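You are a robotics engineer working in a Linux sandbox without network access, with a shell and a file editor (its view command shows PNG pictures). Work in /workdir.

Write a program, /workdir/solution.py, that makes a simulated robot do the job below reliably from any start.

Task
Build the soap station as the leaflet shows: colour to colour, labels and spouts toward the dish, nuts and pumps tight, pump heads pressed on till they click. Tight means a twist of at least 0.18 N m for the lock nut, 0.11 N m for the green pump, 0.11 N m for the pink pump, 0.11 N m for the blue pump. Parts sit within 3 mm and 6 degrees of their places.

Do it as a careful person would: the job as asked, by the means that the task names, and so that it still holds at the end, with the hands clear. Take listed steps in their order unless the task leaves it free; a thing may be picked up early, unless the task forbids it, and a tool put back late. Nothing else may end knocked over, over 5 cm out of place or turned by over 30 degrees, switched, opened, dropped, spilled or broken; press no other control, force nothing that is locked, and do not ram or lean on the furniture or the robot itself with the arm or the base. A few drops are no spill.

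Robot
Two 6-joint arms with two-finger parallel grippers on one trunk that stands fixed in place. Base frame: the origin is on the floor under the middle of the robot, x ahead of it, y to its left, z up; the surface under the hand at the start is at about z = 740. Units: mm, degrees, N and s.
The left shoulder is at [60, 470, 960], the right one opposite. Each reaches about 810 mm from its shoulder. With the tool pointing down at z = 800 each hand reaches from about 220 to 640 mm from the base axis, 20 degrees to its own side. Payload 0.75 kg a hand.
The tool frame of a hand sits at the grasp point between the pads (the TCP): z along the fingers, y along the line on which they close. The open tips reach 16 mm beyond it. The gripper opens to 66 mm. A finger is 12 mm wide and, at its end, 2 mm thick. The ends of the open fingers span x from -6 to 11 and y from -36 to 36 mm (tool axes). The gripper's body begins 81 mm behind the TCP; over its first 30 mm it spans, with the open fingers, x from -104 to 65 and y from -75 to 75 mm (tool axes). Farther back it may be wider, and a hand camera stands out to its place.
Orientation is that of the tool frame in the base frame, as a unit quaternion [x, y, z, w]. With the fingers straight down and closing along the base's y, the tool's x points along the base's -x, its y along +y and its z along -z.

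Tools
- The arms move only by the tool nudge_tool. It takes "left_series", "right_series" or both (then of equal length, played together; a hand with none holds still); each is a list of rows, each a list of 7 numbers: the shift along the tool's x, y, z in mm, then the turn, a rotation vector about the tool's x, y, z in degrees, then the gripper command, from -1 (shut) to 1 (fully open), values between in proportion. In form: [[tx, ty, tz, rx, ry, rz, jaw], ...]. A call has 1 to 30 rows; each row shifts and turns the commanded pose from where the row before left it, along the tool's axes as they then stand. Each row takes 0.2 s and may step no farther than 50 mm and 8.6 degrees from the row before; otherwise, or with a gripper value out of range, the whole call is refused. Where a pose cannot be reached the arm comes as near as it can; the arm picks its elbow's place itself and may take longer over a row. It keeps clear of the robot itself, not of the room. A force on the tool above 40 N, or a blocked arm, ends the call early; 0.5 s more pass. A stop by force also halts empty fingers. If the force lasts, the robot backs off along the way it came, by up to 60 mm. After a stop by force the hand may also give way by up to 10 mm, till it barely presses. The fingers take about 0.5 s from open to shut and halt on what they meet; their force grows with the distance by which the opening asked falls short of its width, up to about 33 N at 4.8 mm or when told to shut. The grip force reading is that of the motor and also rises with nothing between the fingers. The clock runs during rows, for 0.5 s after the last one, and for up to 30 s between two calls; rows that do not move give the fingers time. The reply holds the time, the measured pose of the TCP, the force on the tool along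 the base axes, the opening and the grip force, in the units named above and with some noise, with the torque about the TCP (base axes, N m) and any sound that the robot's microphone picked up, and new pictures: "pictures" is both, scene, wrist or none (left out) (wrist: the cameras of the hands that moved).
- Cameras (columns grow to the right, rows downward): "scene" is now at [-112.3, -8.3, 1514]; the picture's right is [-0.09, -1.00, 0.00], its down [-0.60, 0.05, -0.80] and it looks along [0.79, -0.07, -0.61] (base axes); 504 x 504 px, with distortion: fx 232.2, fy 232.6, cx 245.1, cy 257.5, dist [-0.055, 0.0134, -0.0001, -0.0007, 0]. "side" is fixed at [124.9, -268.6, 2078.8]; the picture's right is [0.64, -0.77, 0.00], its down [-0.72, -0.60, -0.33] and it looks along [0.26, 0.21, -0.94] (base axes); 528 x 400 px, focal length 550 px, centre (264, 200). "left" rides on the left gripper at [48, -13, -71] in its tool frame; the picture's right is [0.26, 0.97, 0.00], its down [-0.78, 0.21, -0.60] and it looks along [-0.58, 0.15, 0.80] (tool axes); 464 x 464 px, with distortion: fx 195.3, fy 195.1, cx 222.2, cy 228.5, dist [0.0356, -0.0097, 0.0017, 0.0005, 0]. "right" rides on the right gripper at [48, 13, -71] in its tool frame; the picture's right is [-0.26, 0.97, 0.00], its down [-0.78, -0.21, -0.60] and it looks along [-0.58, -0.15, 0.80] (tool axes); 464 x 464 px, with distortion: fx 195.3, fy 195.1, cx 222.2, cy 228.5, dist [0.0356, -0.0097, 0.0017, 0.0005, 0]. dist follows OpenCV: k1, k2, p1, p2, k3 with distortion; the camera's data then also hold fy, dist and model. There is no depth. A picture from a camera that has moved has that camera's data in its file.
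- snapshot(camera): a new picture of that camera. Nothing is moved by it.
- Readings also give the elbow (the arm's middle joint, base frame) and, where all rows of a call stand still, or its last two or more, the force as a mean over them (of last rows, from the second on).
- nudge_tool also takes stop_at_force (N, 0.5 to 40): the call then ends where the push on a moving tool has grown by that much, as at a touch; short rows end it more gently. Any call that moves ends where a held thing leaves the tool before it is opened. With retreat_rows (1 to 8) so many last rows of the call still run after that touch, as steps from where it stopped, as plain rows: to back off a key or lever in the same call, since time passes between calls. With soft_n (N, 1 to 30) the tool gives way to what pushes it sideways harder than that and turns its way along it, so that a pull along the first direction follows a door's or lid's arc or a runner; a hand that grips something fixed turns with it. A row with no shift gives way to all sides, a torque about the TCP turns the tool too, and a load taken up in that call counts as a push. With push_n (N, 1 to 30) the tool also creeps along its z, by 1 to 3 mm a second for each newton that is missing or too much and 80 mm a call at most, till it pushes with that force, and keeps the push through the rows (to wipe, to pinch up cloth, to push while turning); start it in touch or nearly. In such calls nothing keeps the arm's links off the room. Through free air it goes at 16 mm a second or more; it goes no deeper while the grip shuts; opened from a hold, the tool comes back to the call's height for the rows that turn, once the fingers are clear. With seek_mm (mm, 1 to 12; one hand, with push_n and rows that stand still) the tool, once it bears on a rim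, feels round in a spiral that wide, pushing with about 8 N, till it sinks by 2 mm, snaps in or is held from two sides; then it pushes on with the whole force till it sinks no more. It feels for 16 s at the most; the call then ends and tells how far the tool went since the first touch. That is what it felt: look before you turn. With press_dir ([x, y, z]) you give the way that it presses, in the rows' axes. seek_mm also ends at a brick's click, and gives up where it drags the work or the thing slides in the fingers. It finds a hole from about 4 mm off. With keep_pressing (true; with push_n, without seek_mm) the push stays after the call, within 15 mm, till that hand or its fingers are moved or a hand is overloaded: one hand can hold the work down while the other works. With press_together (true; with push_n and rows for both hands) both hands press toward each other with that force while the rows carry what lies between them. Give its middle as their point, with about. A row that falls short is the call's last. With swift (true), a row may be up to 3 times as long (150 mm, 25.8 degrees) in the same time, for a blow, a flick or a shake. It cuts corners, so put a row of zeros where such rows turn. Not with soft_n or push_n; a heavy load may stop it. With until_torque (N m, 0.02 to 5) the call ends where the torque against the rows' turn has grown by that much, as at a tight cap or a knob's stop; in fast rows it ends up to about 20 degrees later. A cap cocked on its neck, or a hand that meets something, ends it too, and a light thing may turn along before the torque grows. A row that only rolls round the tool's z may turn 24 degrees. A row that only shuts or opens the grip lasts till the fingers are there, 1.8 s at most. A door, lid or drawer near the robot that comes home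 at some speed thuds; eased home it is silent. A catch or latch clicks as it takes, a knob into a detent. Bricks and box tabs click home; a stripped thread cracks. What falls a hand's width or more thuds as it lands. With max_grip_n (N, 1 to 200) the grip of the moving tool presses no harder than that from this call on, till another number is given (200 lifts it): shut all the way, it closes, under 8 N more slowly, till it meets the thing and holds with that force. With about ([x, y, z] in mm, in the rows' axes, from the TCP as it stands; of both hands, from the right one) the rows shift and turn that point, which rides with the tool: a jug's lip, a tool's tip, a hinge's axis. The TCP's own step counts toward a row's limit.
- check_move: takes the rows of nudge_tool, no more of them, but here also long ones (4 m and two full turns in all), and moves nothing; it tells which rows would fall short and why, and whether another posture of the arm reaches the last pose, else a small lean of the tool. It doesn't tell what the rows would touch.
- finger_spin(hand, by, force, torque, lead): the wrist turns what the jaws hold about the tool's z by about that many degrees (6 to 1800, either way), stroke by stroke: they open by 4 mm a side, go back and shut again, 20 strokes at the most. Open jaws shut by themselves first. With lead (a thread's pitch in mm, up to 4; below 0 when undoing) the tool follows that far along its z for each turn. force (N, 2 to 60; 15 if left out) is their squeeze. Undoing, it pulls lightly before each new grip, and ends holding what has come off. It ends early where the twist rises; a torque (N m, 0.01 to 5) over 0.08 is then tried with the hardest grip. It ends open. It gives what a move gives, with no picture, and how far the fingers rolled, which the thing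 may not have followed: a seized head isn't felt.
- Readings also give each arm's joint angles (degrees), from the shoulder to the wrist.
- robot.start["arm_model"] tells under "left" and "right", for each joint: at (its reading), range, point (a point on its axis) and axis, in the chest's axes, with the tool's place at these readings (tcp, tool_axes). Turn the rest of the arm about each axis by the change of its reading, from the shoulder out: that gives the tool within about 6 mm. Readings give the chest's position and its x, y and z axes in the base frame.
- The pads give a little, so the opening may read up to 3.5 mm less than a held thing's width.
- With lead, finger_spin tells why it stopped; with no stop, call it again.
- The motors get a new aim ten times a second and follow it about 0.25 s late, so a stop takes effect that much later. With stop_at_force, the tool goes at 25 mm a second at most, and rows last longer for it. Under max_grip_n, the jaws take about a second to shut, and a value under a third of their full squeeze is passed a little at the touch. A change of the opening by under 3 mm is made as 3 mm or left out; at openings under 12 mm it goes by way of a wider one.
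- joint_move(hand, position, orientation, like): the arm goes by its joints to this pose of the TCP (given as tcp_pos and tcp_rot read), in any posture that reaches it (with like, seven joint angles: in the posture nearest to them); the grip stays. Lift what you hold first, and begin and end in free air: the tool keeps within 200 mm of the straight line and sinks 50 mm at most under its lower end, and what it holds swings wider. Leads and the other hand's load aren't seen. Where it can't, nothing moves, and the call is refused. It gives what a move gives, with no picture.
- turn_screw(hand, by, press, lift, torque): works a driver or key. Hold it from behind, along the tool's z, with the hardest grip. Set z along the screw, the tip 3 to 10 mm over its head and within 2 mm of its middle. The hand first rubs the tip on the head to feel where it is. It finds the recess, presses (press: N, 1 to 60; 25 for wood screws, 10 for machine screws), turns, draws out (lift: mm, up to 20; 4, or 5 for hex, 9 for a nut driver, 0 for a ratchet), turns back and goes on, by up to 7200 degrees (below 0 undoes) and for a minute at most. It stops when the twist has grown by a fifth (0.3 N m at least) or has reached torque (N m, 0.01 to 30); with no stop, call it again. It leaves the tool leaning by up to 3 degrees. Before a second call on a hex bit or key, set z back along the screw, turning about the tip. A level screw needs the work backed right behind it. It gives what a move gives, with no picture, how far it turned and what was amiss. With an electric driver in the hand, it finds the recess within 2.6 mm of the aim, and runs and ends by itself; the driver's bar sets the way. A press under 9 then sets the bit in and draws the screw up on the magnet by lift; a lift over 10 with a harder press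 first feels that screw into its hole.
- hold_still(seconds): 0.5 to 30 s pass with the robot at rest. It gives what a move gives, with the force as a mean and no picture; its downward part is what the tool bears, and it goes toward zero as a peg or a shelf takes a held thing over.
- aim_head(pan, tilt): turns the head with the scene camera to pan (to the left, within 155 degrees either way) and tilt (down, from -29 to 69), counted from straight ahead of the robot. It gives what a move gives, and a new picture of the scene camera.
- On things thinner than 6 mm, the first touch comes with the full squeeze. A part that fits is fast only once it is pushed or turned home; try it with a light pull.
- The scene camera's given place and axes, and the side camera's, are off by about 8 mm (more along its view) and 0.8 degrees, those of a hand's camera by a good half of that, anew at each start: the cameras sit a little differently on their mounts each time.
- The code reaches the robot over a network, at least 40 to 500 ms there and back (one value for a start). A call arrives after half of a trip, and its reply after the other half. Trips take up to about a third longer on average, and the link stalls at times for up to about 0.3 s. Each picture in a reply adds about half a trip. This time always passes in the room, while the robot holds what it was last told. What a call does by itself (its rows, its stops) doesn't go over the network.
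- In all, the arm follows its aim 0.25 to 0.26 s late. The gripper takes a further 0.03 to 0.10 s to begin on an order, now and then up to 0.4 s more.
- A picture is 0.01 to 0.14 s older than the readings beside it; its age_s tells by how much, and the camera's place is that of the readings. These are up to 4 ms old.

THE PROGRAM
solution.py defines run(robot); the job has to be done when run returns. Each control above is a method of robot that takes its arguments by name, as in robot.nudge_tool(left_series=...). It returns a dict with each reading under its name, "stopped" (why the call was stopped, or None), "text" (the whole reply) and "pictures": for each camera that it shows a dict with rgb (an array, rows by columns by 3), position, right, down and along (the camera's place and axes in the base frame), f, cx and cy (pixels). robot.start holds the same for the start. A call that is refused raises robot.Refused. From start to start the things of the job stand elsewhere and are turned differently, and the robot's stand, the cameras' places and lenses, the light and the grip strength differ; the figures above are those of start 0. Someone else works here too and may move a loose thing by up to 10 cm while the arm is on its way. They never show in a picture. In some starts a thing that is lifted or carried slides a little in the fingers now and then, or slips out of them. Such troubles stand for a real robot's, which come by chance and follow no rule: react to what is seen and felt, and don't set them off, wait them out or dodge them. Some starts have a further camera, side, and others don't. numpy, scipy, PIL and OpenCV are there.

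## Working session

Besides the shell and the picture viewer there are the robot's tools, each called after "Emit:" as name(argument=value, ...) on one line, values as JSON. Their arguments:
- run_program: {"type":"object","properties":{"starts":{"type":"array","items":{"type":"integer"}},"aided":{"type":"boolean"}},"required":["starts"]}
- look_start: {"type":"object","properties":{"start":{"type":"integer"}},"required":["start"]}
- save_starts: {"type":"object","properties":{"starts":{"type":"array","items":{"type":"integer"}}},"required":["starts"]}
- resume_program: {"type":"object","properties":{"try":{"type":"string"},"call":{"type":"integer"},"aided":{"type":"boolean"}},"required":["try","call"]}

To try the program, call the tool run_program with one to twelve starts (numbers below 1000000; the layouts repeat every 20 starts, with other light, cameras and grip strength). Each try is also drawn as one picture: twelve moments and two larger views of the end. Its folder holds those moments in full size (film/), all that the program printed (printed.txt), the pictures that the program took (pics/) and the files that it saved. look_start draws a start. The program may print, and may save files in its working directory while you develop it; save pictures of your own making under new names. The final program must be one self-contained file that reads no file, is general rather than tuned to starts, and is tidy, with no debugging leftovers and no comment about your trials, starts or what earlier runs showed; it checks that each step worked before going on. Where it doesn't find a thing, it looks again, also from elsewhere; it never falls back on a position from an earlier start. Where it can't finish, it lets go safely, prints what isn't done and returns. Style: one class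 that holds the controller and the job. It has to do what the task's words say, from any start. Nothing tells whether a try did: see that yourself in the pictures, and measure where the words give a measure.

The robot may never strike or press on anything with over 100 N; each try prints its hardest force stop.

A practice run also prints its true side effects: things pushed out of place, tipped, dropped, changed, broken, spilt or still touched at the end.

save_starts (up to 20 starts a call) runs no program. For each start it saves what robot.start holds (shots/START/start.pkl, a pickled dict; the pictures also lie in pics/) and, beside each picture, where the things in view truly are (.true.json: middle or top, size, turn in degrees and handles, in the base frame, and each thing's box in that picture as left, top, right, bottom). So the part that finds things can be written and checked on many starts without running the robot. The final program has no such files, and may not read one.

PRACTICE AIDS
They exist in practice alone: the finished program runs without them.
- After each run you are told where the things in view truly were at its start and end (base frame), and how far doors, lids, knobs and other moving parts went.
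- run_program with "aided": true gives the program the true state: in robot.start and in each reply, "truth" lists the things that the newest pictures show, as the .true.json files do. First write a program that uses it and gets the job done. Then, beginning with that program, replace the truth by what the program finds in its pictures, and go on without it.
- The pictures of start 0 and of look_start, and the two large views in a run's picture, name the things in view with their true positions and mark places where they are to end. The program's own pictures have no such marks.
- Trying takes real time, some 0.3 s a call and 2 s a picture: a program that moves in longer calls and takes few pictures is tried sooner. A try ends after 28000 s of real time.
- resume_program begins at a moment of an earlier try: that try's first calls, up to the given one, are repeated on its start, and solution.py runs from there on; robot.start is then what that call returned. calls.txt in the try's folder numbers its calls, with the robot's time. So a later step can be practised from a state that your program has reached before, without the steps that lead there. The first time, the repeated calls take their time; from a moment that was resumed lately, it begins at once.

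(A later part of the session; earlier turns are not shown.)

Emit:
run_program(starts=[140,144,148,150,153,157], aided=true)

```text
start 140: the program ran to its end; ended at 2120 s after 938 calls; force stops 2, the hardest at 42 N; side effects: none; picture: runs/026_start140/film.png
truly, at the start (base frame, mm): soap station stand middle [522.0, 3.0, 800.0], turned 177.0 degrees; drip dish middle [488.0, -204.0, 752.0], turned -4.0 degrees; drip grid middle [484.0, -279.0, 754.0], turned -4.0 degrees; lock bar middle [529.0, -354.0, 760.0], turned -4.0 degrees; green pump bottle middle [562.0, 201.0, 800.0], turned -90.0 degrees; pink pump bottle middle [562.0, 349.0, 800.0], turned -90.0 degrees; blue pump bottle middle [562.0, 275.0, 800.0], turned -90.0 degrees; lock nut middle [608.0, -216.0, 753.0], turned -94.0 degrees; lock nut middle [604.0, -284.0, 753.0], turned -94.0 degrees; green pump middle [490.0, 275.0, 802.0], turned -90.0 degrees; green pump head middle [417.0, 200.0, 753.0], turned -25.0 degrees; pink pump middle [490.0, 201.0, 802.0], turned -90.0 degrees; pink pump head middle [417.0, 274.0, 753.0], turned -25.0 degrees; blue pump middle [490.0, 349.0, 802.0], turned -90.0 degrees; blue pump head middle [417.0, 348.0, 753.0], turned -25.0 degrees; pump bottle tray middle [526.0, 275.0, 779.0], turned -90.0 degrees
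truly, at the end (base frame, mm): soap station stand middle [433.0, -2.0, 800.0], turned 89.0 degrees; drip dish middle [467.0, -3.0, 760.0], turned 89.0 degrees; drip grid middle [466.0, -3.0, 766.0], turned -91.0 degrees; lock bar middle [398.0, 0.0, 841.0], turned -91.0 degrees; green pump bottle middle [397.0, -59.0, 808.0], turned 89.0 degrees; pink pump bottle middle [397.0, -1.0, 808.0], turned 89.0 degrees; blue pump bottle middle [399.0, 55.0, 808.0], turned 89.0 degrees; lock nut middle [400.0, 105.0, 855.0], turned -13.0 degrees; lock nut middle [396.0, -107.0, 855.0], turned -129.0 degrees; green pump middle [397.0, -59.0, 833.0], turned 119.0 degrees; green pump head middle [419.0, -59.0, 885.0], turned 89.0 degrees; pink pump middle [397.0, -1.0, 833.0], turned -151.0 degrees; pink pump head middle [418.0, -1.0, 887.0], turned 91.0 degrees; blue pump middle [399.0, 55.0, 833.0], turned -137.0 degrees; blue pump head middle [418.0, 359.0, 753.0], turned -28.0 degrees; pump bottle tray middle [527.0, 285.0, 779.0], turned -91.0 degrees
Stopped: the pink head was tried too often
Not done: press pink head, put blue head, press blue head.

start 144: the program ran to its end; ended at 601 s after 186 calls; force stops 1, the hardest at 45 N; side effects: none; picture: runs/026_start144/film.png
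truly, at the start (base frame, mm): soap station stand middle [436.0, 143.0, 800.0], turned 26.0 degrees; drip dish middle [376.0, -50.0, 752.0], turned 0.0 degrees; drip grid middle [376.0, -125.0, 754.0], turned 0.0 degrees; lock bar middle [426.0, -197.0, 760.0], turned 0.0 degrees; green pump bottle middle [462.0, 351.0, 800.0], turned -90.0 degrees; pink pump bottle middle [462.0, 499.0, 800.0], turned -90.0 degrees; blue pump bottle middle [462.0, 425.0, 800.0], turned -90.0 degrees; lock nut middle [516.0, -58.0, 753.0], turned 120.0 degrees; lock nut middle [496.0, -123.0, 753.0], turned -90.0 degrees; green pump middle [390.0, 425.0, 802.0], turned -90.0 degrees; green pump head middle [317.0, 350.0, 753.0], turned -25.0 degrees; pink pump middle [390.0, 351.0, 802.0], turned -90.0 degrees; pink pump head middle [317.0, 424.0, 753.0], turned -25.0 degrees; blue pump middle [390.0, 499.0, 802.0], turned -90.0 degrees; blue pump head middle [317.0, 498.0, 753.0], turned -25.0 degrees; pump bottle tray middle [426.0, 425.0, 779.0], turned -90.0 degrees
truly, at the end (base frame, mm): soap station stand middle [450.0, 117.0, 800.0], turned -90.0 degrees; drip dish middle [420.0, 111.0, 766.0], turned 90.0 degrees; drip grid middle [376.0, -125.0, 754.0], turned 0.0 degrees; lock bar middle [426.0, -197.0, 760.0], turned 0.0 degrees; green pump bottle middle [462.0, 351.0, 800.0], turned -90.0 degrees; pink pump bottle middle [462.0, 499.0, 800.0], turned -90.0 degrees; blue pump bottle middle [462.0, 425.0, 800.0], turned -90.0 degrees; lock nut middle [516.0, -58.0, 753.0], turned 120.0 degrees; lock nut middle [496.0, -123.0, 753.0], turned -90.0 degrees; green pump middle [390.0, 425.0, 802.0], turned -90.0 degrees; green pump head middle [317.0, 350.0, 753.0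], turned -25.0 degrees; pink pump middle [390.0, 351.0, 802.0], turned -90.0 degrees; pink pump head middle [317.0, 424.0, 753.0], turned -25.0 degrees; blue pump middle [390.0, 499.0, 802.0], turned -90.0 degrees; blue pump head middle [317.0, 498.0, 753.0], turned -25.0 degrees; pump bottle tray middle [426.0, 425.0, 779.0], turned -90.0 degrees
Stopped: the dish was tried too often
Not done: put dish, put grid, put green bottle, put pink bottle, put blue bottle, put bar, put nut 1, put nut 2, screw nut 1, screw nut 2, put green pump, screw green pump, put pink pump, screw pink pump, put blue pump, screw blue pump, put green head, press green head, put pink head, press pink head, put blue head, press blue head.

start 148: the program ran to its end; ended at 801 s after 289 calls; force stops 1, the hardest at 40 N; side effects: none; picture: runs/026_start148/film.png
truly, at the start (base frame, mm): soap station stand middle [602.0, 104.0, 800.0], turned 124.0 degrees; drip dish middle [526.0, -100.0, 752.0], turned 0.0 degrees; drip grid middle [526.0, -175.0, 754.0], turned 0.0 degrees; lock bar middle [576.0, -247.0, 760.0], turned 0.0 degrees; green pump bottle middle [612.0, 301.0, 800.0], turned -90.0 degrees; pink pump bottle middle [612.0, 449.0, 800.0], turned -90.0 degrees; blue pump bottle middle [628.0, 367.0, 800.0], turned -157.0 degrees; lock nut middle [668.0, -108.0, 753.0], turned -26.0 degrees; lock nut middle [655.0, -189.0, 753.0], turned -76.0 degrees; green pump middle [540.0, 375.0, 802.0], turned -90.0 degrees; green pump head middle [467.0, 300.0, 753.0], turned -25.0 degrees; pink pump middle [540.0, 301.0, 802.0], turned -90.0 degrees; pink pump head middle [467.0, 374.0, 753.0], turned -25.0 degrees; blue pump middle [540.0, 449.0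, 802.0], turned -90.0 degrees; blue pump head middle [467.0, 448.0, 753.0], turned -25.0 degrees; soap stand tray middle [576.0, -175.0, 748.0], turned -90.0 degrees
truly, at the end (base frame, mm): soap station stand middle [496.0, 79.0, 800.0], turned -90.0 degrees; drip dish middle [463.0, 80.0, 760.0], turned -90.0 degrees; drip grid middle [547.0, -137.0, 754.0], turned 32.0 degrees; lock bar middle [576.0, -247.0, 760.0], turned 0.0 degrees; green pump bottle middle [612.0, 301.0, 800.0], turned -90.0 degrees; pink pump bottle middle [612.0, 449.0, 800.0], turned -90.0 degrees; blue pump bottle middle [628.0, 367.0, 800.0], turned -157.0 degrees; lock nut middle [668.0, -108.0, 753.0], turned -26.0 degrees; lock nut middle [655.0, -189.0, 753.0], turned -76.0 degrees; green pump middle [540.0, 375.0, 802.0], turned -90.0 degrees; green pump head middle [467.0, 300.0, 753.0], turned -25.0 degrees; pink pump middle [540.0, 301.0, 802.0], turned -90.0 degrees; pink pump head middle [467.0, 374.0, 753.0], turned -25.0 degrees; blue pump middle [540.0, 449.0, 802.0], turned -90.0 degrees; blue pump head middle [467.0, 448.0, 753.0], turned -25.0 degrees; pump bottle tray middle [576.0, 375.0, 779.0], turned -90.0 degrees
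Stopped: the grid was tried too often
Not done: put grid, put green bottle, put pink bottle, put blue bottle, put bar, put nut 1, put nut 2, screw nut 1, screw nut 2, put green pump, screw green pump, put pink pump, screw pink pump, put blue pump, screw blue pump, put green head, press green head, put pink head, press pink head, put blue head, press blue head.

start 150: the program ran to its end; ended at 1467 s after 431 calls; force stops 0; side effects: none; picture: runs/026_start150/film.png
truly, at the start (base frame, mm): soap station stand middle [353.0, 145.0, 800.0], turned -99.0 degrees; drip dish middle [326.0, -50.0, 752.0], turned 0.0 degrees; drip grid middle [326.0, -125.0, 754.0], turned 0.0 degrees; lock bar middle [376.0, -197.0, 760.0], turned 0.0 degrees; green pump bottle middle [412.0, 351.0, 800.0], turned -90.0 degrees; pink pump bottle middle [425.0, 509.0, 800.0], turned 85.0 degrees; blue pump bottle middle [412.0, 425.0, 800.0], turned -90.0 degrees; lock nut middle [446.0, -55.0, 753.0], turned -90.0 degrees; lock nut middle [446.0, -123.0, 753.0], turned -90.0 degrees; green pump middle [340.0, 425.0, 802.0], turned -90.0 degrees; green pump head middle [267.0, 350.0, 753.0], turned -25.0 degrees; pink pump middle [340.0, 351.0, 802.0], turned -90.0 degrees; pink pump head middle [267.0, 424.0, 753.0], turned -25.0 degrees; blue pump middle [340.0, 499.0, 802.0], turned -90.0 degrees; blue pump head middle [267.0, 498.0, 753.0], turned -25.0 degrees; pump bottle tray middle [376.0, 425.0, 779.0], turned -90.0 degrees
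truly, at the end (base frame, mm): soap station stand middle [310.0, 170.0, 800.0], turned -90.0 degrees; drip dish middle [276.0, 170.0, 760.0], turned -90.0 degrees; drip grid middle [284.0, 171.0, 768.0], turned -89.0 degrees; lock bar middle [376.0, -197.0, 760.0], turned 0.0 degrees; green pump bottle middle [412.0, 351.0, 800.0], turned -90.0 degrees; pink pump bottle middle [425.0, 509.0, 800.0], turned 85.0 degrees; blue pump bottle middle [412.0, 425.0, 800.0], turned -90.0 degrees; lock nut middle [446.0, -55.0, 753.0], turned -90.0 degrees; lock nut middle [446.0, -123.0, 753.0], turned -90.0 degrees; green pump middle [340.0, 425.0, 802.0], turned -90.0 degrees; green pump head middle [267.0, 350.0, 753.0], turned -25.0 degrees; pink pump middle [340.0, 351.0, 802.0], turned -90.0 degrees; pink pump head middle [267.0, 424.0, 753.0], turned -25.0 degrees; blue pump middle [340.0, 499.0, 802.0], turned -90.0 degrees; blue pump head middle [267.0, 498.0, 753.0], turned -25.0 degrees; pump bottle tray middle [376.0, 425.0, 779.0], turned -90.0 degrees
Stopped: the grid was tried too often
Not done: put grid, put green bottle, put pink bottle, put blue bottle, put bar, put nut 1, put nut 2, screw nut 1, screw nut 2, put green pump, screw green pump, put pink pump, screw pink pump, put blue pump, screw blue pump, put green head, press green head, put pink head, press pink head, put blue head, press blue head.

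start 153: the program ran to its end; ended at 1173 s after 412 calls; force stops 0; side effects: none; picture: runs/026_start153/film.png
truly, at the start (base frame, mm): soap station stand middle [452.0, -51.0, 800.0], turned 104.0 degrees; drip dish middle [376.0, -250.0, 752.0], turned 0.0 degrees; drip grid middle [376.0, -325.0, 754.0], turned 0.0 degrees; lock bar middle [426.0, -397.0, 760.0], turned 0.0 degrees; green pump bottle middle [462.0, 151.0, 800.0], turned -90.0 degrees; pink pump bottle middle [502.0, 298.0, 800.0], turned 58.0 degrees; blue pump bottle middle [504.0, 225.0, 800.0], turned -93.0 degrees; lock nut middle [496.0, -255.0, 753.0], turned -90.0 degrees; lock nut middle [485.0, -312.0, 753.0], turned -56.0 degrees; green pump middle [390.0, 225.0, 802.0], turned -90.0 degrees; green pump head middle [317.0, 150.0, 753.0], turned -25.0 degrees; pink pump middle [390.0, 151.0, 802.0], turned -90.0 degrees; pink pump head middle [317.0, 224.0, 753.0], turned -25.0 degrees; blue pump middle [390.0, 299.0, 802.0], turned -90.0 degrees; blue pump head middle [317.0, 298.0, 753.0], turned -25.0 degrees; pump bottle tray middle [426.0, 225.0, 779.0], turned -90.0 degrees
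truly, at the end (base frame, mm): soap station stand middle [361.0, -17.0, 800.0], turned -90.0 degrees; drip dish middle [328.0, -18.0, 760.0], turned 90.0 degrees; drip grid middle [327.0, -18.0, 766.0], turned 90.0 degrees; lock bar middle [426.0, -397.0, 760.0], turned 0.0 degrees; green pump bottle middle [396.0, 40.0, 808.0], turned -89.0 degrees; pink pump bottle middle [396.0, -18.0, 808.0], turned -91.0 degrees; blue pump bottle middle [342.0, -321.0, 800.0], turned -121.0 degrees; lock nut middle [496.0, -255.0, 753.0], turned -90.0 degrees; lock nut middle [485.0, -312.0, 753.0], turned -56.0 degrees; green pump middle [390.0, 225.0, 802.0], turned -90.0 degrees; green pump head middle [317.0, 150.0, 753.0], turned -25.0 degrees; pink pump middle [390.0, 151.0, 802.0], turned -90.0 degrees; pink pump head middle [317.0, 224.0, 753.0], turned -25.0 degrees; blue pump middle [390.0, 299.0, 802.0], turned -90.0 degrees; blue pump head middle [317.0, 298.0, 753.0], turned -25.0 degrees; soap stand tray middle [426.0, -325.0, 748.0], turned -90.0 degrees
Stopped: the blue bottle was tried too often
Not done: put blue bottle, put bar, put nut 1, put nut 2, screw nut 1, screw nut 2, put green pump, screw green pump, put pink pump, screw pink pump, put blue pump, screw blue pump, put green head, press green head, put pink head, press pink head, put blue head, press blue head.

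start 157: the program ran to its end; ended at 1601 s after 718 calls; force stops 1, the hardest at 40 N; side effects: none; picture: runs/026_start157/film.png
truly, at the start (base frame, mm): soap station stand middle [561.0, 53.0, 800.0], turned 73.0 degrees; drip dish middle [476.0, -150.0, 752.0], turned 0.0 degrees; drip grid middle [476.0, -225.0, 754.0], turned 0.0 degrees; lock bar middle [526.0, -297.0, 760.0], turned 0.0 degrees; green pump bottle middle [562.0, 251.0, 800.0], turned -90.0 degrees; pink pump bottle middle [562.0, 399.0, 800.0], turned -90.0 degrees; blue pump bottle middle [562.0, 325.0, 800.0], turned -90.0 degrees; lock nut middle [579.0, -129.0, 753.0], turned -13.0 degrees; lock nut middle [596.0, -223.0, 753.0], turned -90.0 degrees; green pump middle [490.0, 325.0, 802.0], turned -90.0 degrees; green pump head middle [417.0, 250.0, 753.0], turned -25.0 degrees; pink pump middle [490.0, 251.0, 802.0], turned -90.0 degrees; pink pump head middle [417.0, 324.0, 753.0], turned -25.0 degrees; blue pump middle [490.0, 399.0, 802.0], turned -90.0 degrees; blue pump head middle [417.0, 398.0, 753.0], turned -25.0 degrees; pump bottle tray middle [526.0, 325.0, 779.0], turned -90.0 degrees
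truly, at the end (base frame, mm): soap station stand middle [430.0, 85.0, 800.0], turned 89.0 degrees; drip dish middle [464.0, 83.0, 760.0], turned 88.0 degrees; drip grid middle [464.0, 83.0, 766.0], turned 88.0 degrees; lock bar middle [396.0, 86.0, 841.0], turned 88.0 degrees; green pump bottle middle [393.0, 29.0, 808.0], turned 89.0 degrees; pink pump bottle middle [395.0, 86.0, 808.0], turned 89.0 degrees; blue pump bottle middle [396.0, 143.0, 808.0], turned 89.0 degrees; lock nut middle [393.0, -20.0, 855.0], turned -38.0 degrees; lock nut middle [398.0, 192.0, 855.0], turned -63.0 degrees; green pump middle [393.0, 29.0, 833.0], turned -136.0 degrees; green pump head middle [414.0, 29.0, 887.0], turned 88.0 degrees; pink pump middle [395.0, 86.0, 833.0], turned -108.0 degrees; pink pump head middle [416.0, 85.0, 886.0], turned 88.0 degrees; blue pump middle [396.0, 143.0, 833.0], turned -122.0 degrees; blue pump head middle [417.0, 141.0, 885.0], turned 86.0 degrees; pump bottle tray middle [525.0, 324.0, 779.0], turned -90.0 degrees
The soap station is built.
```

```bash
cd /workdir; python tr.py 026_start144 26 | cut -c1-170 | head -70
```

```text
26 ===== surveyed
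26 drag left 10 59.7 31 True [445.2 142.8 740 0 0 25.7] [371.3 126.6 740 0 0 -90]
43 gripped stand 59.8 of 59.7 [-1.8 -0.2 -0.7 -0.2 0 0.1]
44 lifted 0.7
47 carried 8.6 [-3.5 -2.3 8.6 0.2 0.2 -0.4] 59.8
52 dragged [372.5 126.3 740 0 0 -90.1]
52 plan dish 2.8 right 30
60 gripped dish 42.8 of 44 [0.2 -0.5 0.7 0.1 -0.1 -0.2]
64 hover [-0.3 0 7.1 -0.1 -0.2 -0.1] >6.3 >5 >4.9 >4.5
69 nudge_tool {'the right tool went since the first touch': [-1.3, -1.4, -4.3]}
70 sought [1.6 1 -1.2 -1.1 -6.1 1.5]
71 down [4.4 0.3 -0.9 -1.9 -8.7 2.8]
73 fit dish BAD share 0.49 n 42 off 2.9 [-0.5 3.7 0.7 -1.2 3.8 -3.8]
73 left [4.4 0.3 -0.9 -1.9 -8.7 2.8]
75 fit dish SLID share 0.89 n 75 off 3.1 [-2.4 0.3 1.4 2.1 4.2 -6.7]
76 fit dish SLID share 0.76 n 45 off 3.2 [1.8 5.6 -4.7 -0.3 -0.8 4.7]
76 confirm dish [4.4 5.5 -4.3 0.1 -5.4 0.8]
76 ===== put dish
76 truth drip dish [-0.6 -34 12 180]
76 plan dish 5.1 left -20
84 gripped dish 2 of 44 [0.8 10.9 -0.5 -1.3 -1.3 -0.7]
84 TROUBLE the dish is not in the fingers
94 locate dish share 0.51 n 185 [330.2 126 744 0.5 -0.1 90.9]
99 locate dish share 0.33 n 78 [196.7 483.5 747 0.2 0 89.2]
111 locate dish share 0.21 n 66 [272.3 58.7 743.7 0.1 0.1 90]
116 locate dish share 0.41 n 37 [677.1 278.8 743.7 -0.1 0.1 82.3]
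121 locate dish share 0.46 n 119 [330.8 123.7 743.1 -0.1 -0.3 90.8]
121 ===== put dish
121 truth drip dish [-2 -34 12 180]
121 plan dish 2.7 left 10
131 STOPPED nudge_tool stopped in row 1 (left hand): the force on the tool passed its limit at 45 N (the readings are from after the stop); the commanded 
131 TROUBLE the left arm was stopped: stopped in row 1 (left hand): the force on the tool passed its limit at 45 N (the readings are from after the stop);
141 locate dish share 0.55 n 160 [378.4 -32.8 739.2 -0.1 -0.2 0.2]
141 ===== put dish
141 truth drip dish [6.5 -30.1 18 180]
141 plan dish 2.7 left 20
142 fit dish BAD share 0.46 n 41 off 0.7 [-0.2 -1.7 0 0 0 -0.1]
142 TROUBLE the dish is not where it was
153 locate dish share 0.56 n 122 [334.1 129.2 742.3 0.3 -0.3 91.3]
153 ===== put dish
153 truth drip dish [6.5 -30.1 18 180]
153 drag left 10 59.7 10 True [376.8 127.4 739.8 0 0 -88.9] [461.3 117.6 740 0 0 -90]
161 gripped stand 59.8 of 59.7 [0.8 0.1 0.7 -0.3 -0.1 0]
162 lifted 0.8
164 carried 6.7 [-5.9 -3.5 6.7 -0.2 0.5 -0.1] 59.8
169 dragged [461.4 117.6 739.9 0 0.1 -90.1]
169 plan dish 1.8 left 10
170 TROUBLE the dish is not where it was
180 locate dish share 0.56 n 116 [378.8 -32.8 739.5 -0.1 -0.4 0.1]
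180 ===== put dish
180 truth drip dish [6 -30 18 180]
180 plan dish 2.6 left 20
181 fit dish BAD share 0.50 n 45 off 0.7 [-0.2 -1.7 0 0 0 0.1]
181 TROUBLE the dish is not where it was
186 cpu 55
```

```bash
cd /workdir && python tr.py 026_start157 26 | grep -v "fit \|=====" | cut -c1-200 | head -150
```

```text
26 drag left 30 11.1 33 True [562.8 52.7 740 0 0 73.2] [518.1 -35.8 740 0 0 0]
37 gripped stand 11.5 of 11.1 [-3.1 -0.7 -1.5 0.3 -0.4 -0.1]
38 lifted -0.2
41 carried 4.6 [10.6 16.3 4.6 1.1 0.2 1.6] 11.5
47 dragged [526.4 -29.4 739.9 0 0.1 0.9]
47 plan dish 2.2 right 20
56 gripped dish 42.9 of 44 [0.9 -0.6 2.1 0.6 0.1 -0.3]
63 hover [0.3 0.3 11.6 0.3 1 -0.3] >9.2 >4.5 >4.1 >3.2 >3.2
69 nudge_tool {'the right tool went since the first touch': [1, 0.8, -4.5]}
70 sought [3 1.1 -0.9 -1.8 -0.7 -1.5]
71 down [1.1 2.1 -0.6 -1.9 -0.4 -2]
73 left [-0.1 0.3 -0.2 -1.1 -1.1 0.5]
73 truth drip dish [0 -33 12 0]
76 review dish 3 [-0.3 0.7 0.3 0.1 -0.8 0.3]
76 truth drip dish [0 -33 12 0]
76 plan grid 3 right 20
83 gripped grid 34.9 of 36 [0.7 0.7 0 -0.6 -0.5 0]
87 hover [-0.4 0.7 15.1 -0.3 0.3 0] >11.3 >5.4 >0.8
91 down [1.2 1.8 0.8 0.1 -0.1 0.2]
93 left [0.4 1.8 1.4 -0.3 0.3 0]
93 truth drip grid [1 -32 16 0]
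96 review grid 3 [0.8 1.5 0.9 -0.5 0.2 0]
96 truth drip grid [1 -32 16 0]
96 drag left 30 11.1 28 True [525.8 -26.8 739.9 0.1 0.1 -0.1] [446.1 81.2 740 0 0 90]
106 gripped stand 11.5 of 11.1 [-0.5 0.3 0.5 -0.1 0 -0.1]
107 lifted -0.9
109 carried 11.4 [-3.2 3.3 11.4 0.5 0.3 -0.5] 12.5
114 dragged [446.7 76.5 740 0 0 90]
114 plan green bottle 0.9 left 20
125 gripped green bottle 20.2 of 22 [0 0.5 3.2 -0.2 0 -0.1]
133 hover [-0.1 -0.1 27.8 0.2 0.2 -0.1] >24.1 >20.7 >17.2 >15 >14 >12.3 >11.4 >10.9
142 down [-0.6 0.4 0.1 -0.1 0.6 -0.6]
144 left [-0.8 0.9 0.3 0.7 0.1 0.1]
144 truth green pump bottle [-57 35 12 1]
144 plan pink bottle 0.5 left 0
153 gripped pink bottle 20.2 of 22 [-0.1 -1.7 1.7 0 0.1 0.4]
162 hover [-1 -0.1 22.3 0 0.1 0.2] >18.6 >15.7 >11.9 >7.7
167 down [0.4 0.5 -1.6 -0.1 -0.1 -0.4]
169 left [-0.1 0.8 -1.3 0.6 0.1 -0.2]
169 truth pink pump bottle [1 35 12 0]
169 plan blue bottle 0.5 left 0
177 gripped blue bottle 20.5 of 22 [0.8 -0.4 0.1 0 0.1 0.1]
186 hover [0.1 -0.6 23.8 -0.2 -0.1 0.3] >21.1 >16.4 >14 >11.4 >8.2
192 down [-0.1 0 -0.6 -0.7 0.5 -0.1]
194 left [-0.1 -0.9 -0.8 -0.4 0.1 0.5]
194 truth blue pump bottle [58 35 12 0]
197 review green bottle 3 [-0.5 0.8 -0.1 0.2 0.2 0.8]
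197 review pink bottle 3 [0.1 0.4 -0.2 0.4 0.2 -0.2]
197 review blue bottle 3 [0.4 -1.1 0 -0.4 0 -0.2]
197 truth blue pump bottle [58 35 12 0]
197 plan bar 3.8 right 30
206 gripped bar 36.8 of 37.8 [1.9 -0.9 -0.4 0 0.2 -0.1]
212 hover [0.1 -0.8 30.9 -0.1 0.4 0] >25 >18.9 >14.8
216 down [1.1 -0.3 0.9 -0.3 0 0.2]
218 left [1.2 0.2 0.9 -0.2 0.1 0.1]
218 truth lock bar [1 35 97 0]
222 review bar 3 [1.1 0.3 0.8 -0.1 0 0]
222 truth lock bar [1 35 97 0]
222 plan nut 1 1.7 right 20
231 gripped nut 1 23.7 of 24.6 [-1.2 -0.2 0.3 -0.1 -0.3 0.1]
236 hover [0.3 0.1 16.5 -0.3 -0.1 -0.4] >12.7 >8.9
239 down [-0.1 -0.3 8.9 0.8 -0.2 0.1]
241 left [0 -0.2 9 0.2 -0.2 0]
241 truth lock nut [-106 35 113 -116]
241 truth lock nut [-300 -151 4 -180]
241 plan nut 2 6.4 right 50
250 gripped nut 2 24 of 24.6 [0.3 -0.8 0.2 0.2 0.3 -0.1]
256 hover [0.3 -0.5 18.4 -0.4 0.4 0.1] >15.6 >14.5 >14.2 >13.7
261 STOPPED nudge_tool stopped in row 2 (right hand): it sank and bears again, or is held from two sides; the commanded pose is now the measured one
261 nudge_tool {'the right tool went since the first touch': [0.2, 1.5, -4.9]}
262 sought [3.2 -0.9 10 0.2 -1.6 -0.1]
263 down [2.8 -0.7 9.6 0 -1.6 0.1]
265 left [0.6 0 10.4 -0.1 0 0]
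265 truth lock nut [-106.3 34.3 113 -116]
265 truth lock nut [105.9 34.7 113 -86]
274 stroke 0 right left [-0.1 -0.1 8.9] [0.8 -0.4 0.4 0 0.4 0.2] 23 144:0.14 -143:-0.1
280 stroke 1 right left [-0.1 -0.1 7.9] [0.6 -0.3 -0.6 -0.6 0.3 -0.1] 23.7 143:0.13 -143:-0.1
286 stroke 2 right left [-0.2 -0.1 7] [0.8 0 0.7 -0.9 0.6 -0.1] 23.4 144:0.13 -144:-0.0
293 stroke 3 right left [-0.2 -0.1 5.9] [1.4 -0.5 0.1 -1.1 0.8 -0.2] 23.4 144:0.16 -143:-0.1
301 stroke 4 right left [-0.3 -0.1 4.8] [0.9 -0.4 0.5 0.1 0.6 0.2] 23.7 144:0.11 -144:-0.1
306 stroke 5 right left [-0.3 -0.1 4.5] [0.2 -0.2 -1.2 -0.1 0.3 0.1] 23 143:0.12 -144:-0.1
311 stroke 6 right left [-0.3 -0.1 3] [0.3 -0.2 -2 -0.3 0.1 0.2] 23.7 -70:0.16 4:0.11 79:0.13 145:0.12 -144:-0.0
321 stroke 7 right left [-0.2 -0.1 1.8] [0.4 -0.3 -0.4 -0.2 -0.1 -0.3] 23.7 -71:0.15 3:0.35
324 STOPPED nudge_tool stopped in row 8 (right hand): the held thing left the tool; the commanded pose is now the measured one 79:-0.0
325 twist nut 1 0.00 -144:-0.1
333 stroke 8 right left [-0.2 -0.1 1.5] [2.1 -0.3 -2.1 0.5 0.7 0] 23.4
334 STOPPED nudge_tool stopped in row 8 (right hand): the held thing left the tool; the commanded pose is now the measured one -77:-0.0
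335 twist nut 1 0.00 -144:-0.0
341 stroke 9 right left [-0.1 -0.1 1.5] [0.9 -0.5 -1.5 0.6 0.6 -0.1] 23.7
342 STOPPED nudge_tool stopped in row 3 (right hand): the torque grew by the amount asked; the commanded pose is now the measured one -137:-0.4 -136:0.32 -133:0.41 -130:0.48
346 twist nut 1 0.29
348 truth lock nut [-106.2 33.3 105 -127]
348 truth lock nut [105.8 35.7 113 -86]
357 stroke 0 left left [0.6 0.1 6.7] [-0.1 -0.5 -0.3 0 0.1 -0.1] 23.4 144:0.11 -144:-0.1
362 stroke 1 left left [0.6 0 6.7] [0.5 -0.3 -0.4 -0.4 0.3 -0.3] 23.7 144:0.16 -144:-0.0
367 stroke 2 left left [0.6 0 4.9] [0.7 -0.6 -1.3 -0.8 0.2 -0.3] 23.4 144:0.10 -143:-0.0
372 stroke 3 left left [0.6 0 4.1] [-0.6 0.1 -1.7 -1.2 -0.2 -0.2] 23.7 144:0.13 -144:-0.0
379 stroke 4 left left [0.7 0 2.8] [0.1 0.3 -0.7 -0.1 0.1 0.1] 23.7 144:0.14 -144:-0.1
386 stroke 5 left left [0.7 0 1.8] [0.2 0 -1.3 0.2 -0.2 0.1] 23 144:0.14 -144:-0.1
393 stroke 6 left left [0.7 0 0.7] [-0.6 -0.1 -0.5 0.1 -0.1 0] 23.7 -70:0.10 5:0.08 80:0.10 144:0.17 -144:-0.0
402 stroke 7 left left [0.7 -0.1 0.6] [0.1 0.4 0.4 0.2 -0.1 -0.2] 23.7 -70:0.11 4:0.16
405 STOPPED nudge_tool stopped in row 7 (left hand): the torque grew by the amount asked; the commanded pose is now the measured one 61:-0.3 62:0.41 65:0.44 68:0.49
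409 twist nut 2 0.35
411 truth lock nut [-105.8 35.7 105 -128]
411 truth lock nut [106.3 35.3 105 -152]
414 review nut 1 2 [0 -0.1 -2.8 -0.3 0.1 0.6]
414 review nut 2 3 [0.6 -0.2 0.5 0.4 -0.3 -0.2]
414 truth lock nut [-105.8 35.7 105 -128]
414 truth lock nut [106.3 35.3 105 -152]
414 plan green pump 1 left 10
423 gripped green pump 28.2 of 30 [1.2 0.3 0.4 -0.2 0.3 0.1]
431 hover [-0.6 0.9 16.5 0.2 0 0] >12.9 >8.2
434 down [-1.3 -0.2 6.2 0.2 0.2 -0.1]
436 left [-0.8 0.6 7.3 -0.2 -0.1 0]
436 truth green pump [-55.8 36 115 135]
442 stroke 0 left left [-0.7 0.6 6.7] [-0.6 0.4 2.5 -0.1 -0.3 0] 28.2
443 STOPPED nudge_tool stopped in row 11 (left hand): the torque grew by the amount asked; the commanded pose is now the measured one 57:-0.0 60:0.13 63:0.10 66:0.13 69:0.07 72:0.12 75:0.09 78:0.09 81
453 twist green pump 0.01 -144:-0.0
461 stroke 1 left left [-0.5 0.6 3.8] [-1.5 0.4 1.4 -0.2 -0.6 -0.3] 28.8 144:0.11 -143:-0.0
467 stroke 2 left left [-0.4 0.7 1.1] [0.4 0.4 -2.1 0.2 0 -0.1] 28.5 -62:0.12 12:0.13
470 STOPPED nudge_tool stopped in row 7 (left hand): the torque grew by the amount asked; the commanded pose is now the measured one 63:-0.1 65:0.20 67:0.49 70:0.71
474 twist green pump 0.39
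476 truth green pump [-56.6 35 109 134]
476 plan pink pump 0.8 left 0
486 gripped pink pump 28.8 of 30 [1.7 1.3 -1.4 -0.3 0.5 0]
495 hover [-1.3 1.8 16.8 0 0 -0.1] >13.9 >10.7 >7.6
499 down [0.7 1.1 6.4 -0.2 -0.7 -0.1]
501 left [-0.1 1.1 7.8 -0.2 0 0]
501 truth pink pump [0.4 34 115 164]
509 stroke 0 left left [0.5 1.4 5.6] [-0.1 -0.7 -1.2 -0.3 -0.4 0] 28.2 144:0.10 -144:-0.0
517 stroke 1 left left [0.3 1.5 3.3] [0.8 -0.1 -1.5 0.5 0.2 -0.1] 28.2 140:0.10 -144:-0.1
525 stroke 2 left left [0.3 1.5 1.2] [-0.9 0.7 1.2 -0.7 -0.3 0.2] 28.8 -70:0.12 4:0.38
528 STOPPED nudge_tool stopped in row 4 (left hand): the torque grew by the amount asked; the commanded pose is now the measured one 19:-0.2 21:0.14 24:0.29 27:0.31 30:0.47
533 twist pink pump 0.26
535 truth pink pump [-0.6 35 109 164]
535 plan blue pump 0.8 left 0
543 gripped blue pump 28.2 of 30 [-0.5 0.1 -0.5 -0.1 -0.1 -0.1]
552 hover [-0.4 0.7 17 0.1 -0.4 0] >13.8 >10.8 >6.8
556 down [0.2 0.3 6.6 -0.1 -0.9 -0.1]
558 left [0.2 0.7 6.1 -0.1 -0.2 0]
558 truth blue pump [57.4 35 115 149]
569 stroke 0 left left [0 0.8 6.2] [0.1 0.6 0.9 -0.1 0.2 0] 28.2 143:0.05 -144:-0.0
576 stroke 1 left left [-0.1 0.9 3.7] [0.2 -0.5 -0.5 -0.4 -0.3 -0.1] 28.8 141:0.12 -144:-0.0
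582 stroke 2 left left [-0.1 0.9 1] [-0.7 0 0.5 -0.7 -0.5 0.2] 28.2 -69:0.10
584 STOPPED nudge_tool stopped in row 8 (left hand): the torque grew by the amount asked; the commanded pose is now the measured one -1:-0.1 1:0.28 3:0.49
587 twist blue pump 0.21
589 truth blue pump [56.4 34 109 148]
592 review green pump 3 [-0.3 0.7 0.6 0.3 0.4 0.1]
592 review pink pump 3 [0.3 1.2 0.7 0.6 0.3 0]
592 review blue pump 3 [0 0.8 0.5 0.4 0.5 -0.1]
```

```bash
cd /workdir && python tr.py 026_start157 592 | grep -v "=====" | cut -c1-170 | head -60; echo; python tr.py 026_start140 700 | grep -v "=====\|stroke\|truth.*pump \[" | cut -c1-150 | head -90
```

```text
592 review green pump 3 [-0.3 0.7 0.6 0.3 0.4 0.1]
592 review pink pump 3 [0.3 1.2 0.7 0.6 0.3 0]
592 review blue pump 3 [0 0.8 0.5 0.4 0.5 -0.1]
592 truth blue pump [56.4 34 109 148]
592 plan green head 3 left -10
600 gripped green head 21.8 of 22.8 [0.7 0.6 -0.2 0.4 0.3 -1.1]
603 fit green pump SLID share 0.67 n 21 off 1.8 [0.5 -0.7 3.3 0 -0.1 0]
603 fit green head SLID share 0.68 n 51 off 2.4 [-0.5 1.1 1.9 3.4 2.3 4.3]
605 hover [-0.4 -0.4 15.8 -1 -0.3 0.5] >11.1 >8.4 >6.5
609 down [0.6 -0.1 6.2 -1.1 -0.2 0]
611 left [0.7 -0.7 6 -1.2 -0.4 0.2]
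611 truth green pump head [-57 36.5 140 2]
614 fit green head BAD share 0.24 n 7 off 0.3 [0.1 0 0 0 -0.1 0]
615 fit green head BAD share 0.23 n 7 off 0.3 [-0.1 0 0 0 0.1 0]
617 press 4 [-55.8 36.2 158.7] [1.6, -2.3, 10]
618 press 8 [-55.6 36.5 158.7] [-2.1, 3.5, 11.4]
619 press 12 [-55.4 36.7 158.6] [-4.4, 6.3, 15.3]
620 press 16 [-55.8 36.9 158.5] [0.5, 0.3, 20.3]
621 press 20 [-55.9 37 158.4] [5.9, -8.1, 26.5]
622 press 24 [-55.6 37.2 158.2] [7.9, -11.6, 29.5]
623 press 28 [-55.2 37.6 158] [3.4, -4.7, 30]
624 press 32 [-55.2 37.7 157.9] [7.1, -8.2, 35.6]
625 STOPPED nudge_tool stopped in row 3 (left hand): the force on the tool passed its limit at 40 N (the readings are from after the stop); the commanded 
625 press 36 [-54 37.6 156] [3.7, -4.8, 0.3]
627 fit green head SLID share 0.74 n 70 off 1.5 [1.1 0 -3.6 0 0.4 -1.3]
627 TROUBLE the green head does not click
633 confirm green head [1.5 -1 2.4 -3.1 0.7 -0.4]
633 truth green pump head [-55.9 36.5 136 -1]
636 fit green head BAD share 0.22 n 6 off 0.1 [0 0 0 0 -0.1 0]
637 fit green head BAD share 0.23 n 7 off 0.6 [-0.1 0.2 0.1 0 0 0]
639 press 4 [-54.7 35 155.9] [-5.7, 7.5, 8]
640 press 8 [-55.1 34.9 155.8] [1.9, -1.3, 14.2]
641 press 12 [-54.8 35.1 155.7] [-2.1, 4.3, 15.7]
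642 nudge_tool {'heard': 'snap'}
642 press 16 [-54.9 35.5 155.2] [4.5, -4.7, 22.4]
644 fit green head BAD share 0.30 n 16 off 0.3 [0.1 0 0.1 0 -0.1 0]
644 truth green pump head [-55.9 36.5 135 -1]
644 plan pink head 0.7 left -10
655 gripped pink head 21.8 of 22.8 [0.2 -0.7 0.6 0 0.1 -0.2]
657 fit pink pump BAD share 0.37 n 12 off 0.2 [0 0 0 0 0 0]
659 hover [0.4 -0.3 12.2 -0.1 0.1 -0.1] >8.8 >7 >6.7
663 down [0.4 -0.7 5.1 -0.3 0.2 0.1]
665 left [0.7 -0.7 5.4 -0.1 0 0.1]
665 truth pink pump head [-0.2 35.5 141 0]
668 fit pink head BAD share 0.03 n 0 off 0 [0 0 0 0 0 0]
670 fit pink head BAD share 0.08 n 2 off 0.1 [0 0 0 0 0 0]
671 fit pink head BAD share 0.08 n 2 off 0.1 [0 0 0 0 0 0]
672 fit pink head BAD share 0.17 n 5 off 0.1 [0 0 0 0 0 0]
674 press 4 [-2.3 34.7 159.1] [4.8, -4.9, 10.1]
675 press 8 [-1.7 35.6 157.9] [-1.2, 1.9, 11.3]
676 nudge_tool {'heard': 'snap'}
676 press 12 [-1.4 35.2 154.7] [-0.2, 1.2, 13.2]
678 fit pink head BAD share 0.48 n 22 off 0.3 [0 0.1 0.1 0 0 0]
678 truth pink pump head [0.1 35.5 135 -1]
678 plan blue head 1.6 left 20
684 fit blue head BAD share 0.46 n 30 off 0.9 [0 0.1 0.5 0 0 0]
686 gripped blue head 22.1 of 22.8 [-0.3 -0.5 0.5 0.5 0 -0.1]
691 hover [-0.3 -1 13.8 0 0 -0.3] >10.4 >8.6 >7.7 >7.5 >7.1
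697 down [0 -1.4 5.8 -0.7 0.4 0.4]
699 left [0.2 -0.9 6 -0.7 0.4 -0.5]

702 fit blue bottle BAD share 0.91 n 12 off 0.3 [0 0 -0.1 0.1 0 0.1]
703 fit blue bottle BAD share 0.88 n 12 off 0.5 [-0.1 0.2 0 0 0 0]
705 fit blue bottle BAD share 0.82 n 11 off 0.4 [-0.1 0.1 0 0 0 0]
705 hover [-0.5 1.1 19.8 0.1 -0.1 0.1] >16.6 >12.7 >9.7 >6.5
710 down [0.3 0.4 6.5 -0.2 -0.7 -0.4]
712 left [0.1 0.6 6.7 0 -0.1 0]
732 STOPPED nudge_tool stopped in row 8 (left hand): the torque grew by the amount asked; the commanded pose is now the measured one 3:-0.0 5:0.38 8:0
736 twist blue pump 0.25
741 review green pump 3 [0.1 -0.3 0.4 -0.4 -0.8 0.1]
741 review pink pump 3 [0.2 0.4 0.8 0.1 0.6 0]
741 review blue pump 3 [0 0.5 0.5 0.1 0.6 0]
741 relay green head 2.6 left 10 [615.5 277.6 744 0 0 23.1]
748 gripped green head 21.8 of 22.8 [0.2 -0.6 -0.1 -0.1 -0.1 0]
756 truth green pump head [282.3 -174.1 4 -64]
756 plan green head 1 left 30
763 gripped green head 21.4 of 22.8 [-0.2 0.7 0.2 -0.5 0.2 0.8]
771 hover [-1.6 0.3 15.1 0.1 0.4 0] >15.2 >14.9 >12.7 >10.9 >10.5
777 STOPPED nudge_tool stopped in row 2 (left hand): it sank and bears again, or is held from two sides; the commanded pose is now the measured one
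777 nudge_tool {'the left tool went since the first touch': [1.9, 0.8, -5.6]}
778 sought [-0.2 -2.7 4 -1.1 1.2 -0.9]
779 down [-0.3 -1.2 4.4 -0.5 1.3 -1]
781 left [-0.6 -0.7 3.9 -0.5 1.4 -0.7]
781 truth green pump head [-57.7 33.5 133 0]
783 fit green head BAD share 0.49 n 21 off 2.1 [-0.5 -0.9 -0.6 0.4 -0.2 0.2]
785 fit green head BAD share 0.08 n 1 off 0 [0 0 0 0 0 0]
789 press 4 [-54.7 35.9 156.3] [2.5, 3.2, 9.3]
790 press 8 [-54 36.7 155.6] [4, 6.4, 14.4]
791 nudge_tool {'heard': 'snap'}
791 press 12 [-55 36.2 154.4] [-4.4, -5, 14.8]
793 fit green head BAD share 0.48 n 26 off 0.9 [0.1 -0.3 0.5 0 0 0.6]
793 truth green pump head [-57.1 34.5 136 1]
793 plan pink head 4 left 10
805 gripped pink head 21.8 of 22.8 [1.9 -1.8 -0.8 0.1 0.1 -0.3]
807 fit pink head SLID share 0.70 n 30 off 1.3 [-0.4 0.3 0.3 -2.6 -0.8 2.3]
812 hover [-0.5 -1.4 18.3 -0.3 0.2 0] >18.3 >14.4 >14 >12.1 >12.1
818 nudge_tool {'the left tool went since the first touch': [0.9, 0.8, -4.8]}
819 nudge_tool {'heard': 'snap'}
819 sought [-1.9 -3.6 0.1 -1.7 2.2 -0.8]
820 down [-2 -3.8 0.2 -1.9 2.8 -1.6]
822 left [-1.3 -1.7 0.3 -2.7 3.1 -0.7]
822 truth pink pump head [-0.1 34.5 136 1]
823 fit pink head BAD share 0.11 n 4 off 0.9 [-1.5 0.1 0 0 0 0]
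825 fit pink head BAD share 0.10 n 2 off 0.2 [-0.2 0 0 0 0 0]
827 fit pink head BAD share 0.08 n 2 off 0.2 [-0.2 0 0 0 0 0]
829 press 4 [0.8 34.9 152.8] [6.5, -7.7, 13.2]
830 press 8 [0.9 35.1 152.8] [6.6, -9.3, 16.7]
831 press 12 [1.5 35.9 152.7] [5.4, -5.8, 18.7]
832 press 16 [2 36.6 152.5] [-1.3, 2.4, 20.7]
833 press 20 [1.9 35.8 152.5] [6.3, -6.4, 26.4]
834 press 24 [2.4 36.2 152.4] [2.1, -1.6, 29.4]
835 press 28 [2.8 36.9 152.2] [-2.4, 3.8, 30.6]
836 press 32 [2.6 36.6 152.1] [4.4, -4.4, 37.9]
837 STOPPED nudge_tool stopped in row 2 (left hand): the force on the tool passed its limit at 42 N (the readings are from after the stop); the comman
837 press 36 [3 35.6 153] [-0.6, 0.3, 0.4]
839 fit pink head SLID share 0.59 n 39 off 4.1 [-6.3 1.7 3.8 -0.4 -1.8 0.3]
839 TROUBLE the pink head does not click
843 fit stand SLID share 0.95 n 227 off 2 [-9 -0.1 -0.6 0.2 -0.1 0.3]
845 fit pink head SLID share 0.74 n 74 off 2.8 [4.3 -1.6 4.4 -0.5 2.3 1.8]
846 confirm pink head [-1.7 0.2 1.7 -0.6 4 1.5]
846 truth pink pump head [0.4 35.5 136 1]
849 fit pink head BAD share 0.13 n 3 off 0.1 [0 0 0 0 0 0]
850 fit pink head BAD share 0.07 n 1 off 0.1 [0 0 0 0 0.1 0]
852 fit pink head BAD share 0.21 n 6 off 0.1 [0 -0.1 0 0 0 0]
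854 press 4 [-3.1 36.4 155] [-4.1, -8.9, 7.9]
855 press 8 [-2.9 36.2 154.8] [2.5, 3.1, 14.7]
856 press 12 [-2.8 36.3 154.7] [0.2, -0.9, 17.3]
857 press 16 [-3.3 36.7 154.7] [2.6, 1.8, 22.2]
858 press 20 [-3.5 36.7 154.6] [3.1, 4.2, 26.2]
859 press 24 [-3.9 37.5 154.2] [0.7, -1.9, 27.4]
860 press 28 [-4 37.4 154] [2.5, 2.9, 33]
861 press 32 [-4 37.8 153.9] [0.2, 0.2, 34.7]
862 press 36 [-4.4 38.3 154] [-1.4, -3.4, 38.2]
864 fit pink head BAD share 0.36 n 13 off 0.7 [-0.1 -0.2 -0.1 0.1 -0.1 0.1]
864 TROUBLE the pink head does not click
870 confirm pink head [-1.6 0 1.5 -1 4.3 1.4]
870 truth pink pump head [0 36.5 135 2]
873 fit pink head BAD share 0.03 n 0 off 0 [0 0 0 0 0 0]
874 fit pink head BAD share 0.17 n 4 off 0.2 [0 -0.1 0 0 0 0]
876 press 4 [0.1 35.3 155.2] [7.1, 9.1, 13.9]
877 press 8 [-0.2 35.6 155.1] [6.3, 8.6, 17.4]
878 press 12 [-1 36.2 155] [-1.6, -2, 16]
879 press 16 [-1.4 36.4 155] [-6.5, -11, 18.7]
880 press 20 [-0.8 36 154.9] [1.6, 0.1, 26.2]
881 press 24 [-0.7 36 154.8] [5.8, 8.2, 32.1]
882 press 28 [-1.3 36.4 154.6] [2.7, 2.6, 32.5]
883 press 32 [-1.4 36.4 154.6] [-2.3, -3.5, 34.1]
884 press 36 [-1.6 36.6 154.6] [-4.5, -8.9, 35.5]
886 TROUBLE the pink head does not click
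892 confirm pink head [-1.6 -0.1 1.6 -1.3 3.7 1.3]
892 truth pink pump head [0 36.5 135 2]
```

```bash
cd /workdir && python tr.py 026_start148 26 | grep -v "=====" | cut -c1-130 | head -75
```

```text
26 drag left 30 11.1 52 False [597.9 109.7 740 0 0 124] [542.5 18.4 740 0 0 0]
37 gripped stand 11.5 of 11.1 [0.9 0.2 -0.5 0.3 -0.5 0]
38 lifted -0.3
41 STOPPED nudge_tool stopped in row 5 (left hand): the held thing left the tool; the commanded pose is now the measured one
41 TROUBLE the left arm was stopped: stopped in row 5 (left hand): the held thing left the tool; the commanded pose is now the mea
45 fit stand BAD share 0.04 n 15 off 0.1 [0 0.1 0 0 0 0]
46 fit stand BAD share 0.05 n 20 off 0.5 [0.2 0.3 -0.1 0 0 -0.1]
47 fit stand BAD share 0.07 n 30 off 0.3 [0 -0.2 0 0 0 0]
48 fit stand BAD share 0.07 n 35 off 0.7 [-0.4 0.1 0.3 0 0 -0.1]
49 fit stand BAD share 0.05 n 20 off 0.1 [0 0 0 0 0 0]
49 locate stand share 0.94 n 1840 [512 102.3 740.1 0 -0.1 55.2]
55 locate dish share 0.96 n 368 [522.9 -93.5 746.4 0.4 -0.4 0.5]
55 truth drip dish [-154.8 -120.6 4 -55]
55 drag left 20 59.7 26 True [512 102.3 740 0 0 55.2] [542.5 18.4 740 0 0 0]
63 gripped stand 59.8 of 59.7 [-0.6 0.7 -0.5 0.2 -0.2 0]
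64 lifted 1.6
66 carried 3.4 [2 13.2 3.4 1.2 0.8 0.8] 60
71 dragged [542.6 23.5 740.1 0 0 0.6]
71 plan dish 4.6 right 40
79 gripped dish 42.8 of 44 [-0.1 -0.6 -0.2 -0.2 -0.3 0.4]
87 hover [-0.3 -0.6 7.4 0.1 -0.2 0.2] >7.2 >7 >6.4
91 nudge_tool {'the right tool went since the first touch': [-2.7, -2.3, -1.4]}
92 sought [0.5 -2.3 -0.4 1.9 -6.1 -2.4]
93 down [-1.1 -4.1 0.1 2.4 -5.8 -3.3]
95 fit stand SLID share 0.69 n 120 off 1.6 [-3.2 -6.5 -0.1 0.2 0 -1.5]
95 fit dish BAD share 0.35 n 25 off 1.4 [0.1 0.7 0.2 -0.2 -0.1 2.4]
95 left [-1.1 -4.1 0.1 2.4 -5.8 -3.3]
96 fit dish SLID share 0.84 n 72 off 2.8 [1.9 -0.7 -2.6 3.4 2.8 5.2]
97 fit dish BAD share 0.60 n 38 off 1.9 [-0.2 -2.2 -2.5 -1.1 1.1 -0.9]
98 fit dish SLID share 0.97 n 88 off 3.3 [-1 5 4.5 -2 2.2 -1.8]
98 confirm dish [-0.6 -0.8 2.4 3.5 -1 0.2]
98 truth drip dish [-0.4 -34 12 0]
98 plan dish 4.4 right 40
105 gripped dish 42.8 of 44 [0.1 -0.6 0.6 -0.1 0.5 0]
112 hover [-0.3 -1.4 8.7 -0.8 0.6 -0.1] >5.9 >4.7 >3.4 >2.1 >1.9 >1.8 >1.1
120 down [1 0.3 0.8 -0.1 0.4 0.1]
122 left [1 0.3 -0.2 0.2 0 -0.1]
122 truth drip dish [0.6 -34 12 0]
125 fit dish SLID share 0.95 n 76 off 2.4 [-1.3 0.2 3.8 -4 -0.1 0.1]
126 review dish 3 [0.2 -0.8 2.1 -4.8 -0.4 0.1]
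126 truth drip dish [0.6 -34 12 0]
126 stuck grid
126 truth drip grid [-11.8 -185.2 4 1]
126 drag left 20 59.7 35 True [537.8 15.7 740.1 0 0.1 -0.8] [487.6 81.4 740 0 0 -90]
134 gripped stand 59.8 of 59.7 [0.3 -0.1 -1 0.1 -0.2 0.2]
135 lifted 1.4
138 carried 3.1 [-12.7 8.9 3.1 0.7 0.6 0.6] 60
143 dragged [493.3 87.7 740.2 0 0 -89.3]
143 relay grid 30.4 right 10 [534.4 -142.8 744 0 0 -7.6]
152 gripped grid 34.8 of 36 [0.6 -0.2 2.1 0.3 0.6 0]
160 truth drip grid [231 39 4 81]
160 stuck grid
160 truth drip grid [231 39 4 81]
160 drag left 20 59.7 34 True [493.3 87.6 740.2 0 0 -89.3] [542.5 18.4 740 0 0 0]
169 gripped stand 59.8 of 59.7 [-0.5 1.1 1.8 -0.1 -0.2 0.3]
170 lifted 0.6
172 STOPPED nudge_tool stopped in row 27 (left hand): the held thing left the tool; the commanded pose is now the measured one
172 TROUBLE the left arm was stopped: stopped in row 27 (left hand): the held thing left the tool; the commanded pose is now the m
176 fit stand BAD share 0.08 n 34 off 0.1 [0.1 0 0 0 0 0]
177 fit stand BAD share 0.10 n 38 off 0.4 [-0.1 0.2 0 0 0.1 0]
178 fit stand BAD share 0.07 n 26 off 0.6 [-0.2 -0.3 -0.3 0 0 0]
179 fit stand BAD share 0.12 n 50 off 0.4 [0 -0.2 -0.1 0 0 0]
180 fit stand BAD share 0.07 n 27 off 0.7 [0.3 -0.3 0 0 0 -0.1]
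180 locate stand share 0.89 n 1900 [484.6 79.8 740.1 0 0 -8.3]
186 locate grid share 0.89 n 614 [533.6 -142.7 744 0.3 0 171.6]
186 truth drip grid [81.5 -213.9 4 0]
186 drag left 20 59.7 10 True [484.6 79.8 740 0 0 -8.3] [542.5 18.4 740 0 0 0]
196 gripped stand 59.8 of 59.7 [-0.7 0.3 0.1 -0.1 -0.5 -0.2]
197 lifted 0.5
199 carried 0.6 [-4.2 4.1 0.6 0.6 0.7 -0.1] 59.8
204 dragged [541.9 18.6 740.1 0 0 -0.3]
204 relay grid 30.3 right 10 [535.1 -165.1 744 0 0 -160.4]
215 gripped grid 34.8 of 36 [-2.6 -0.2 -1.6 -0.1 -0.5 0.2]
223 truth drip grid [-4.8 -185.1 4 20]
223 stuck grid
```

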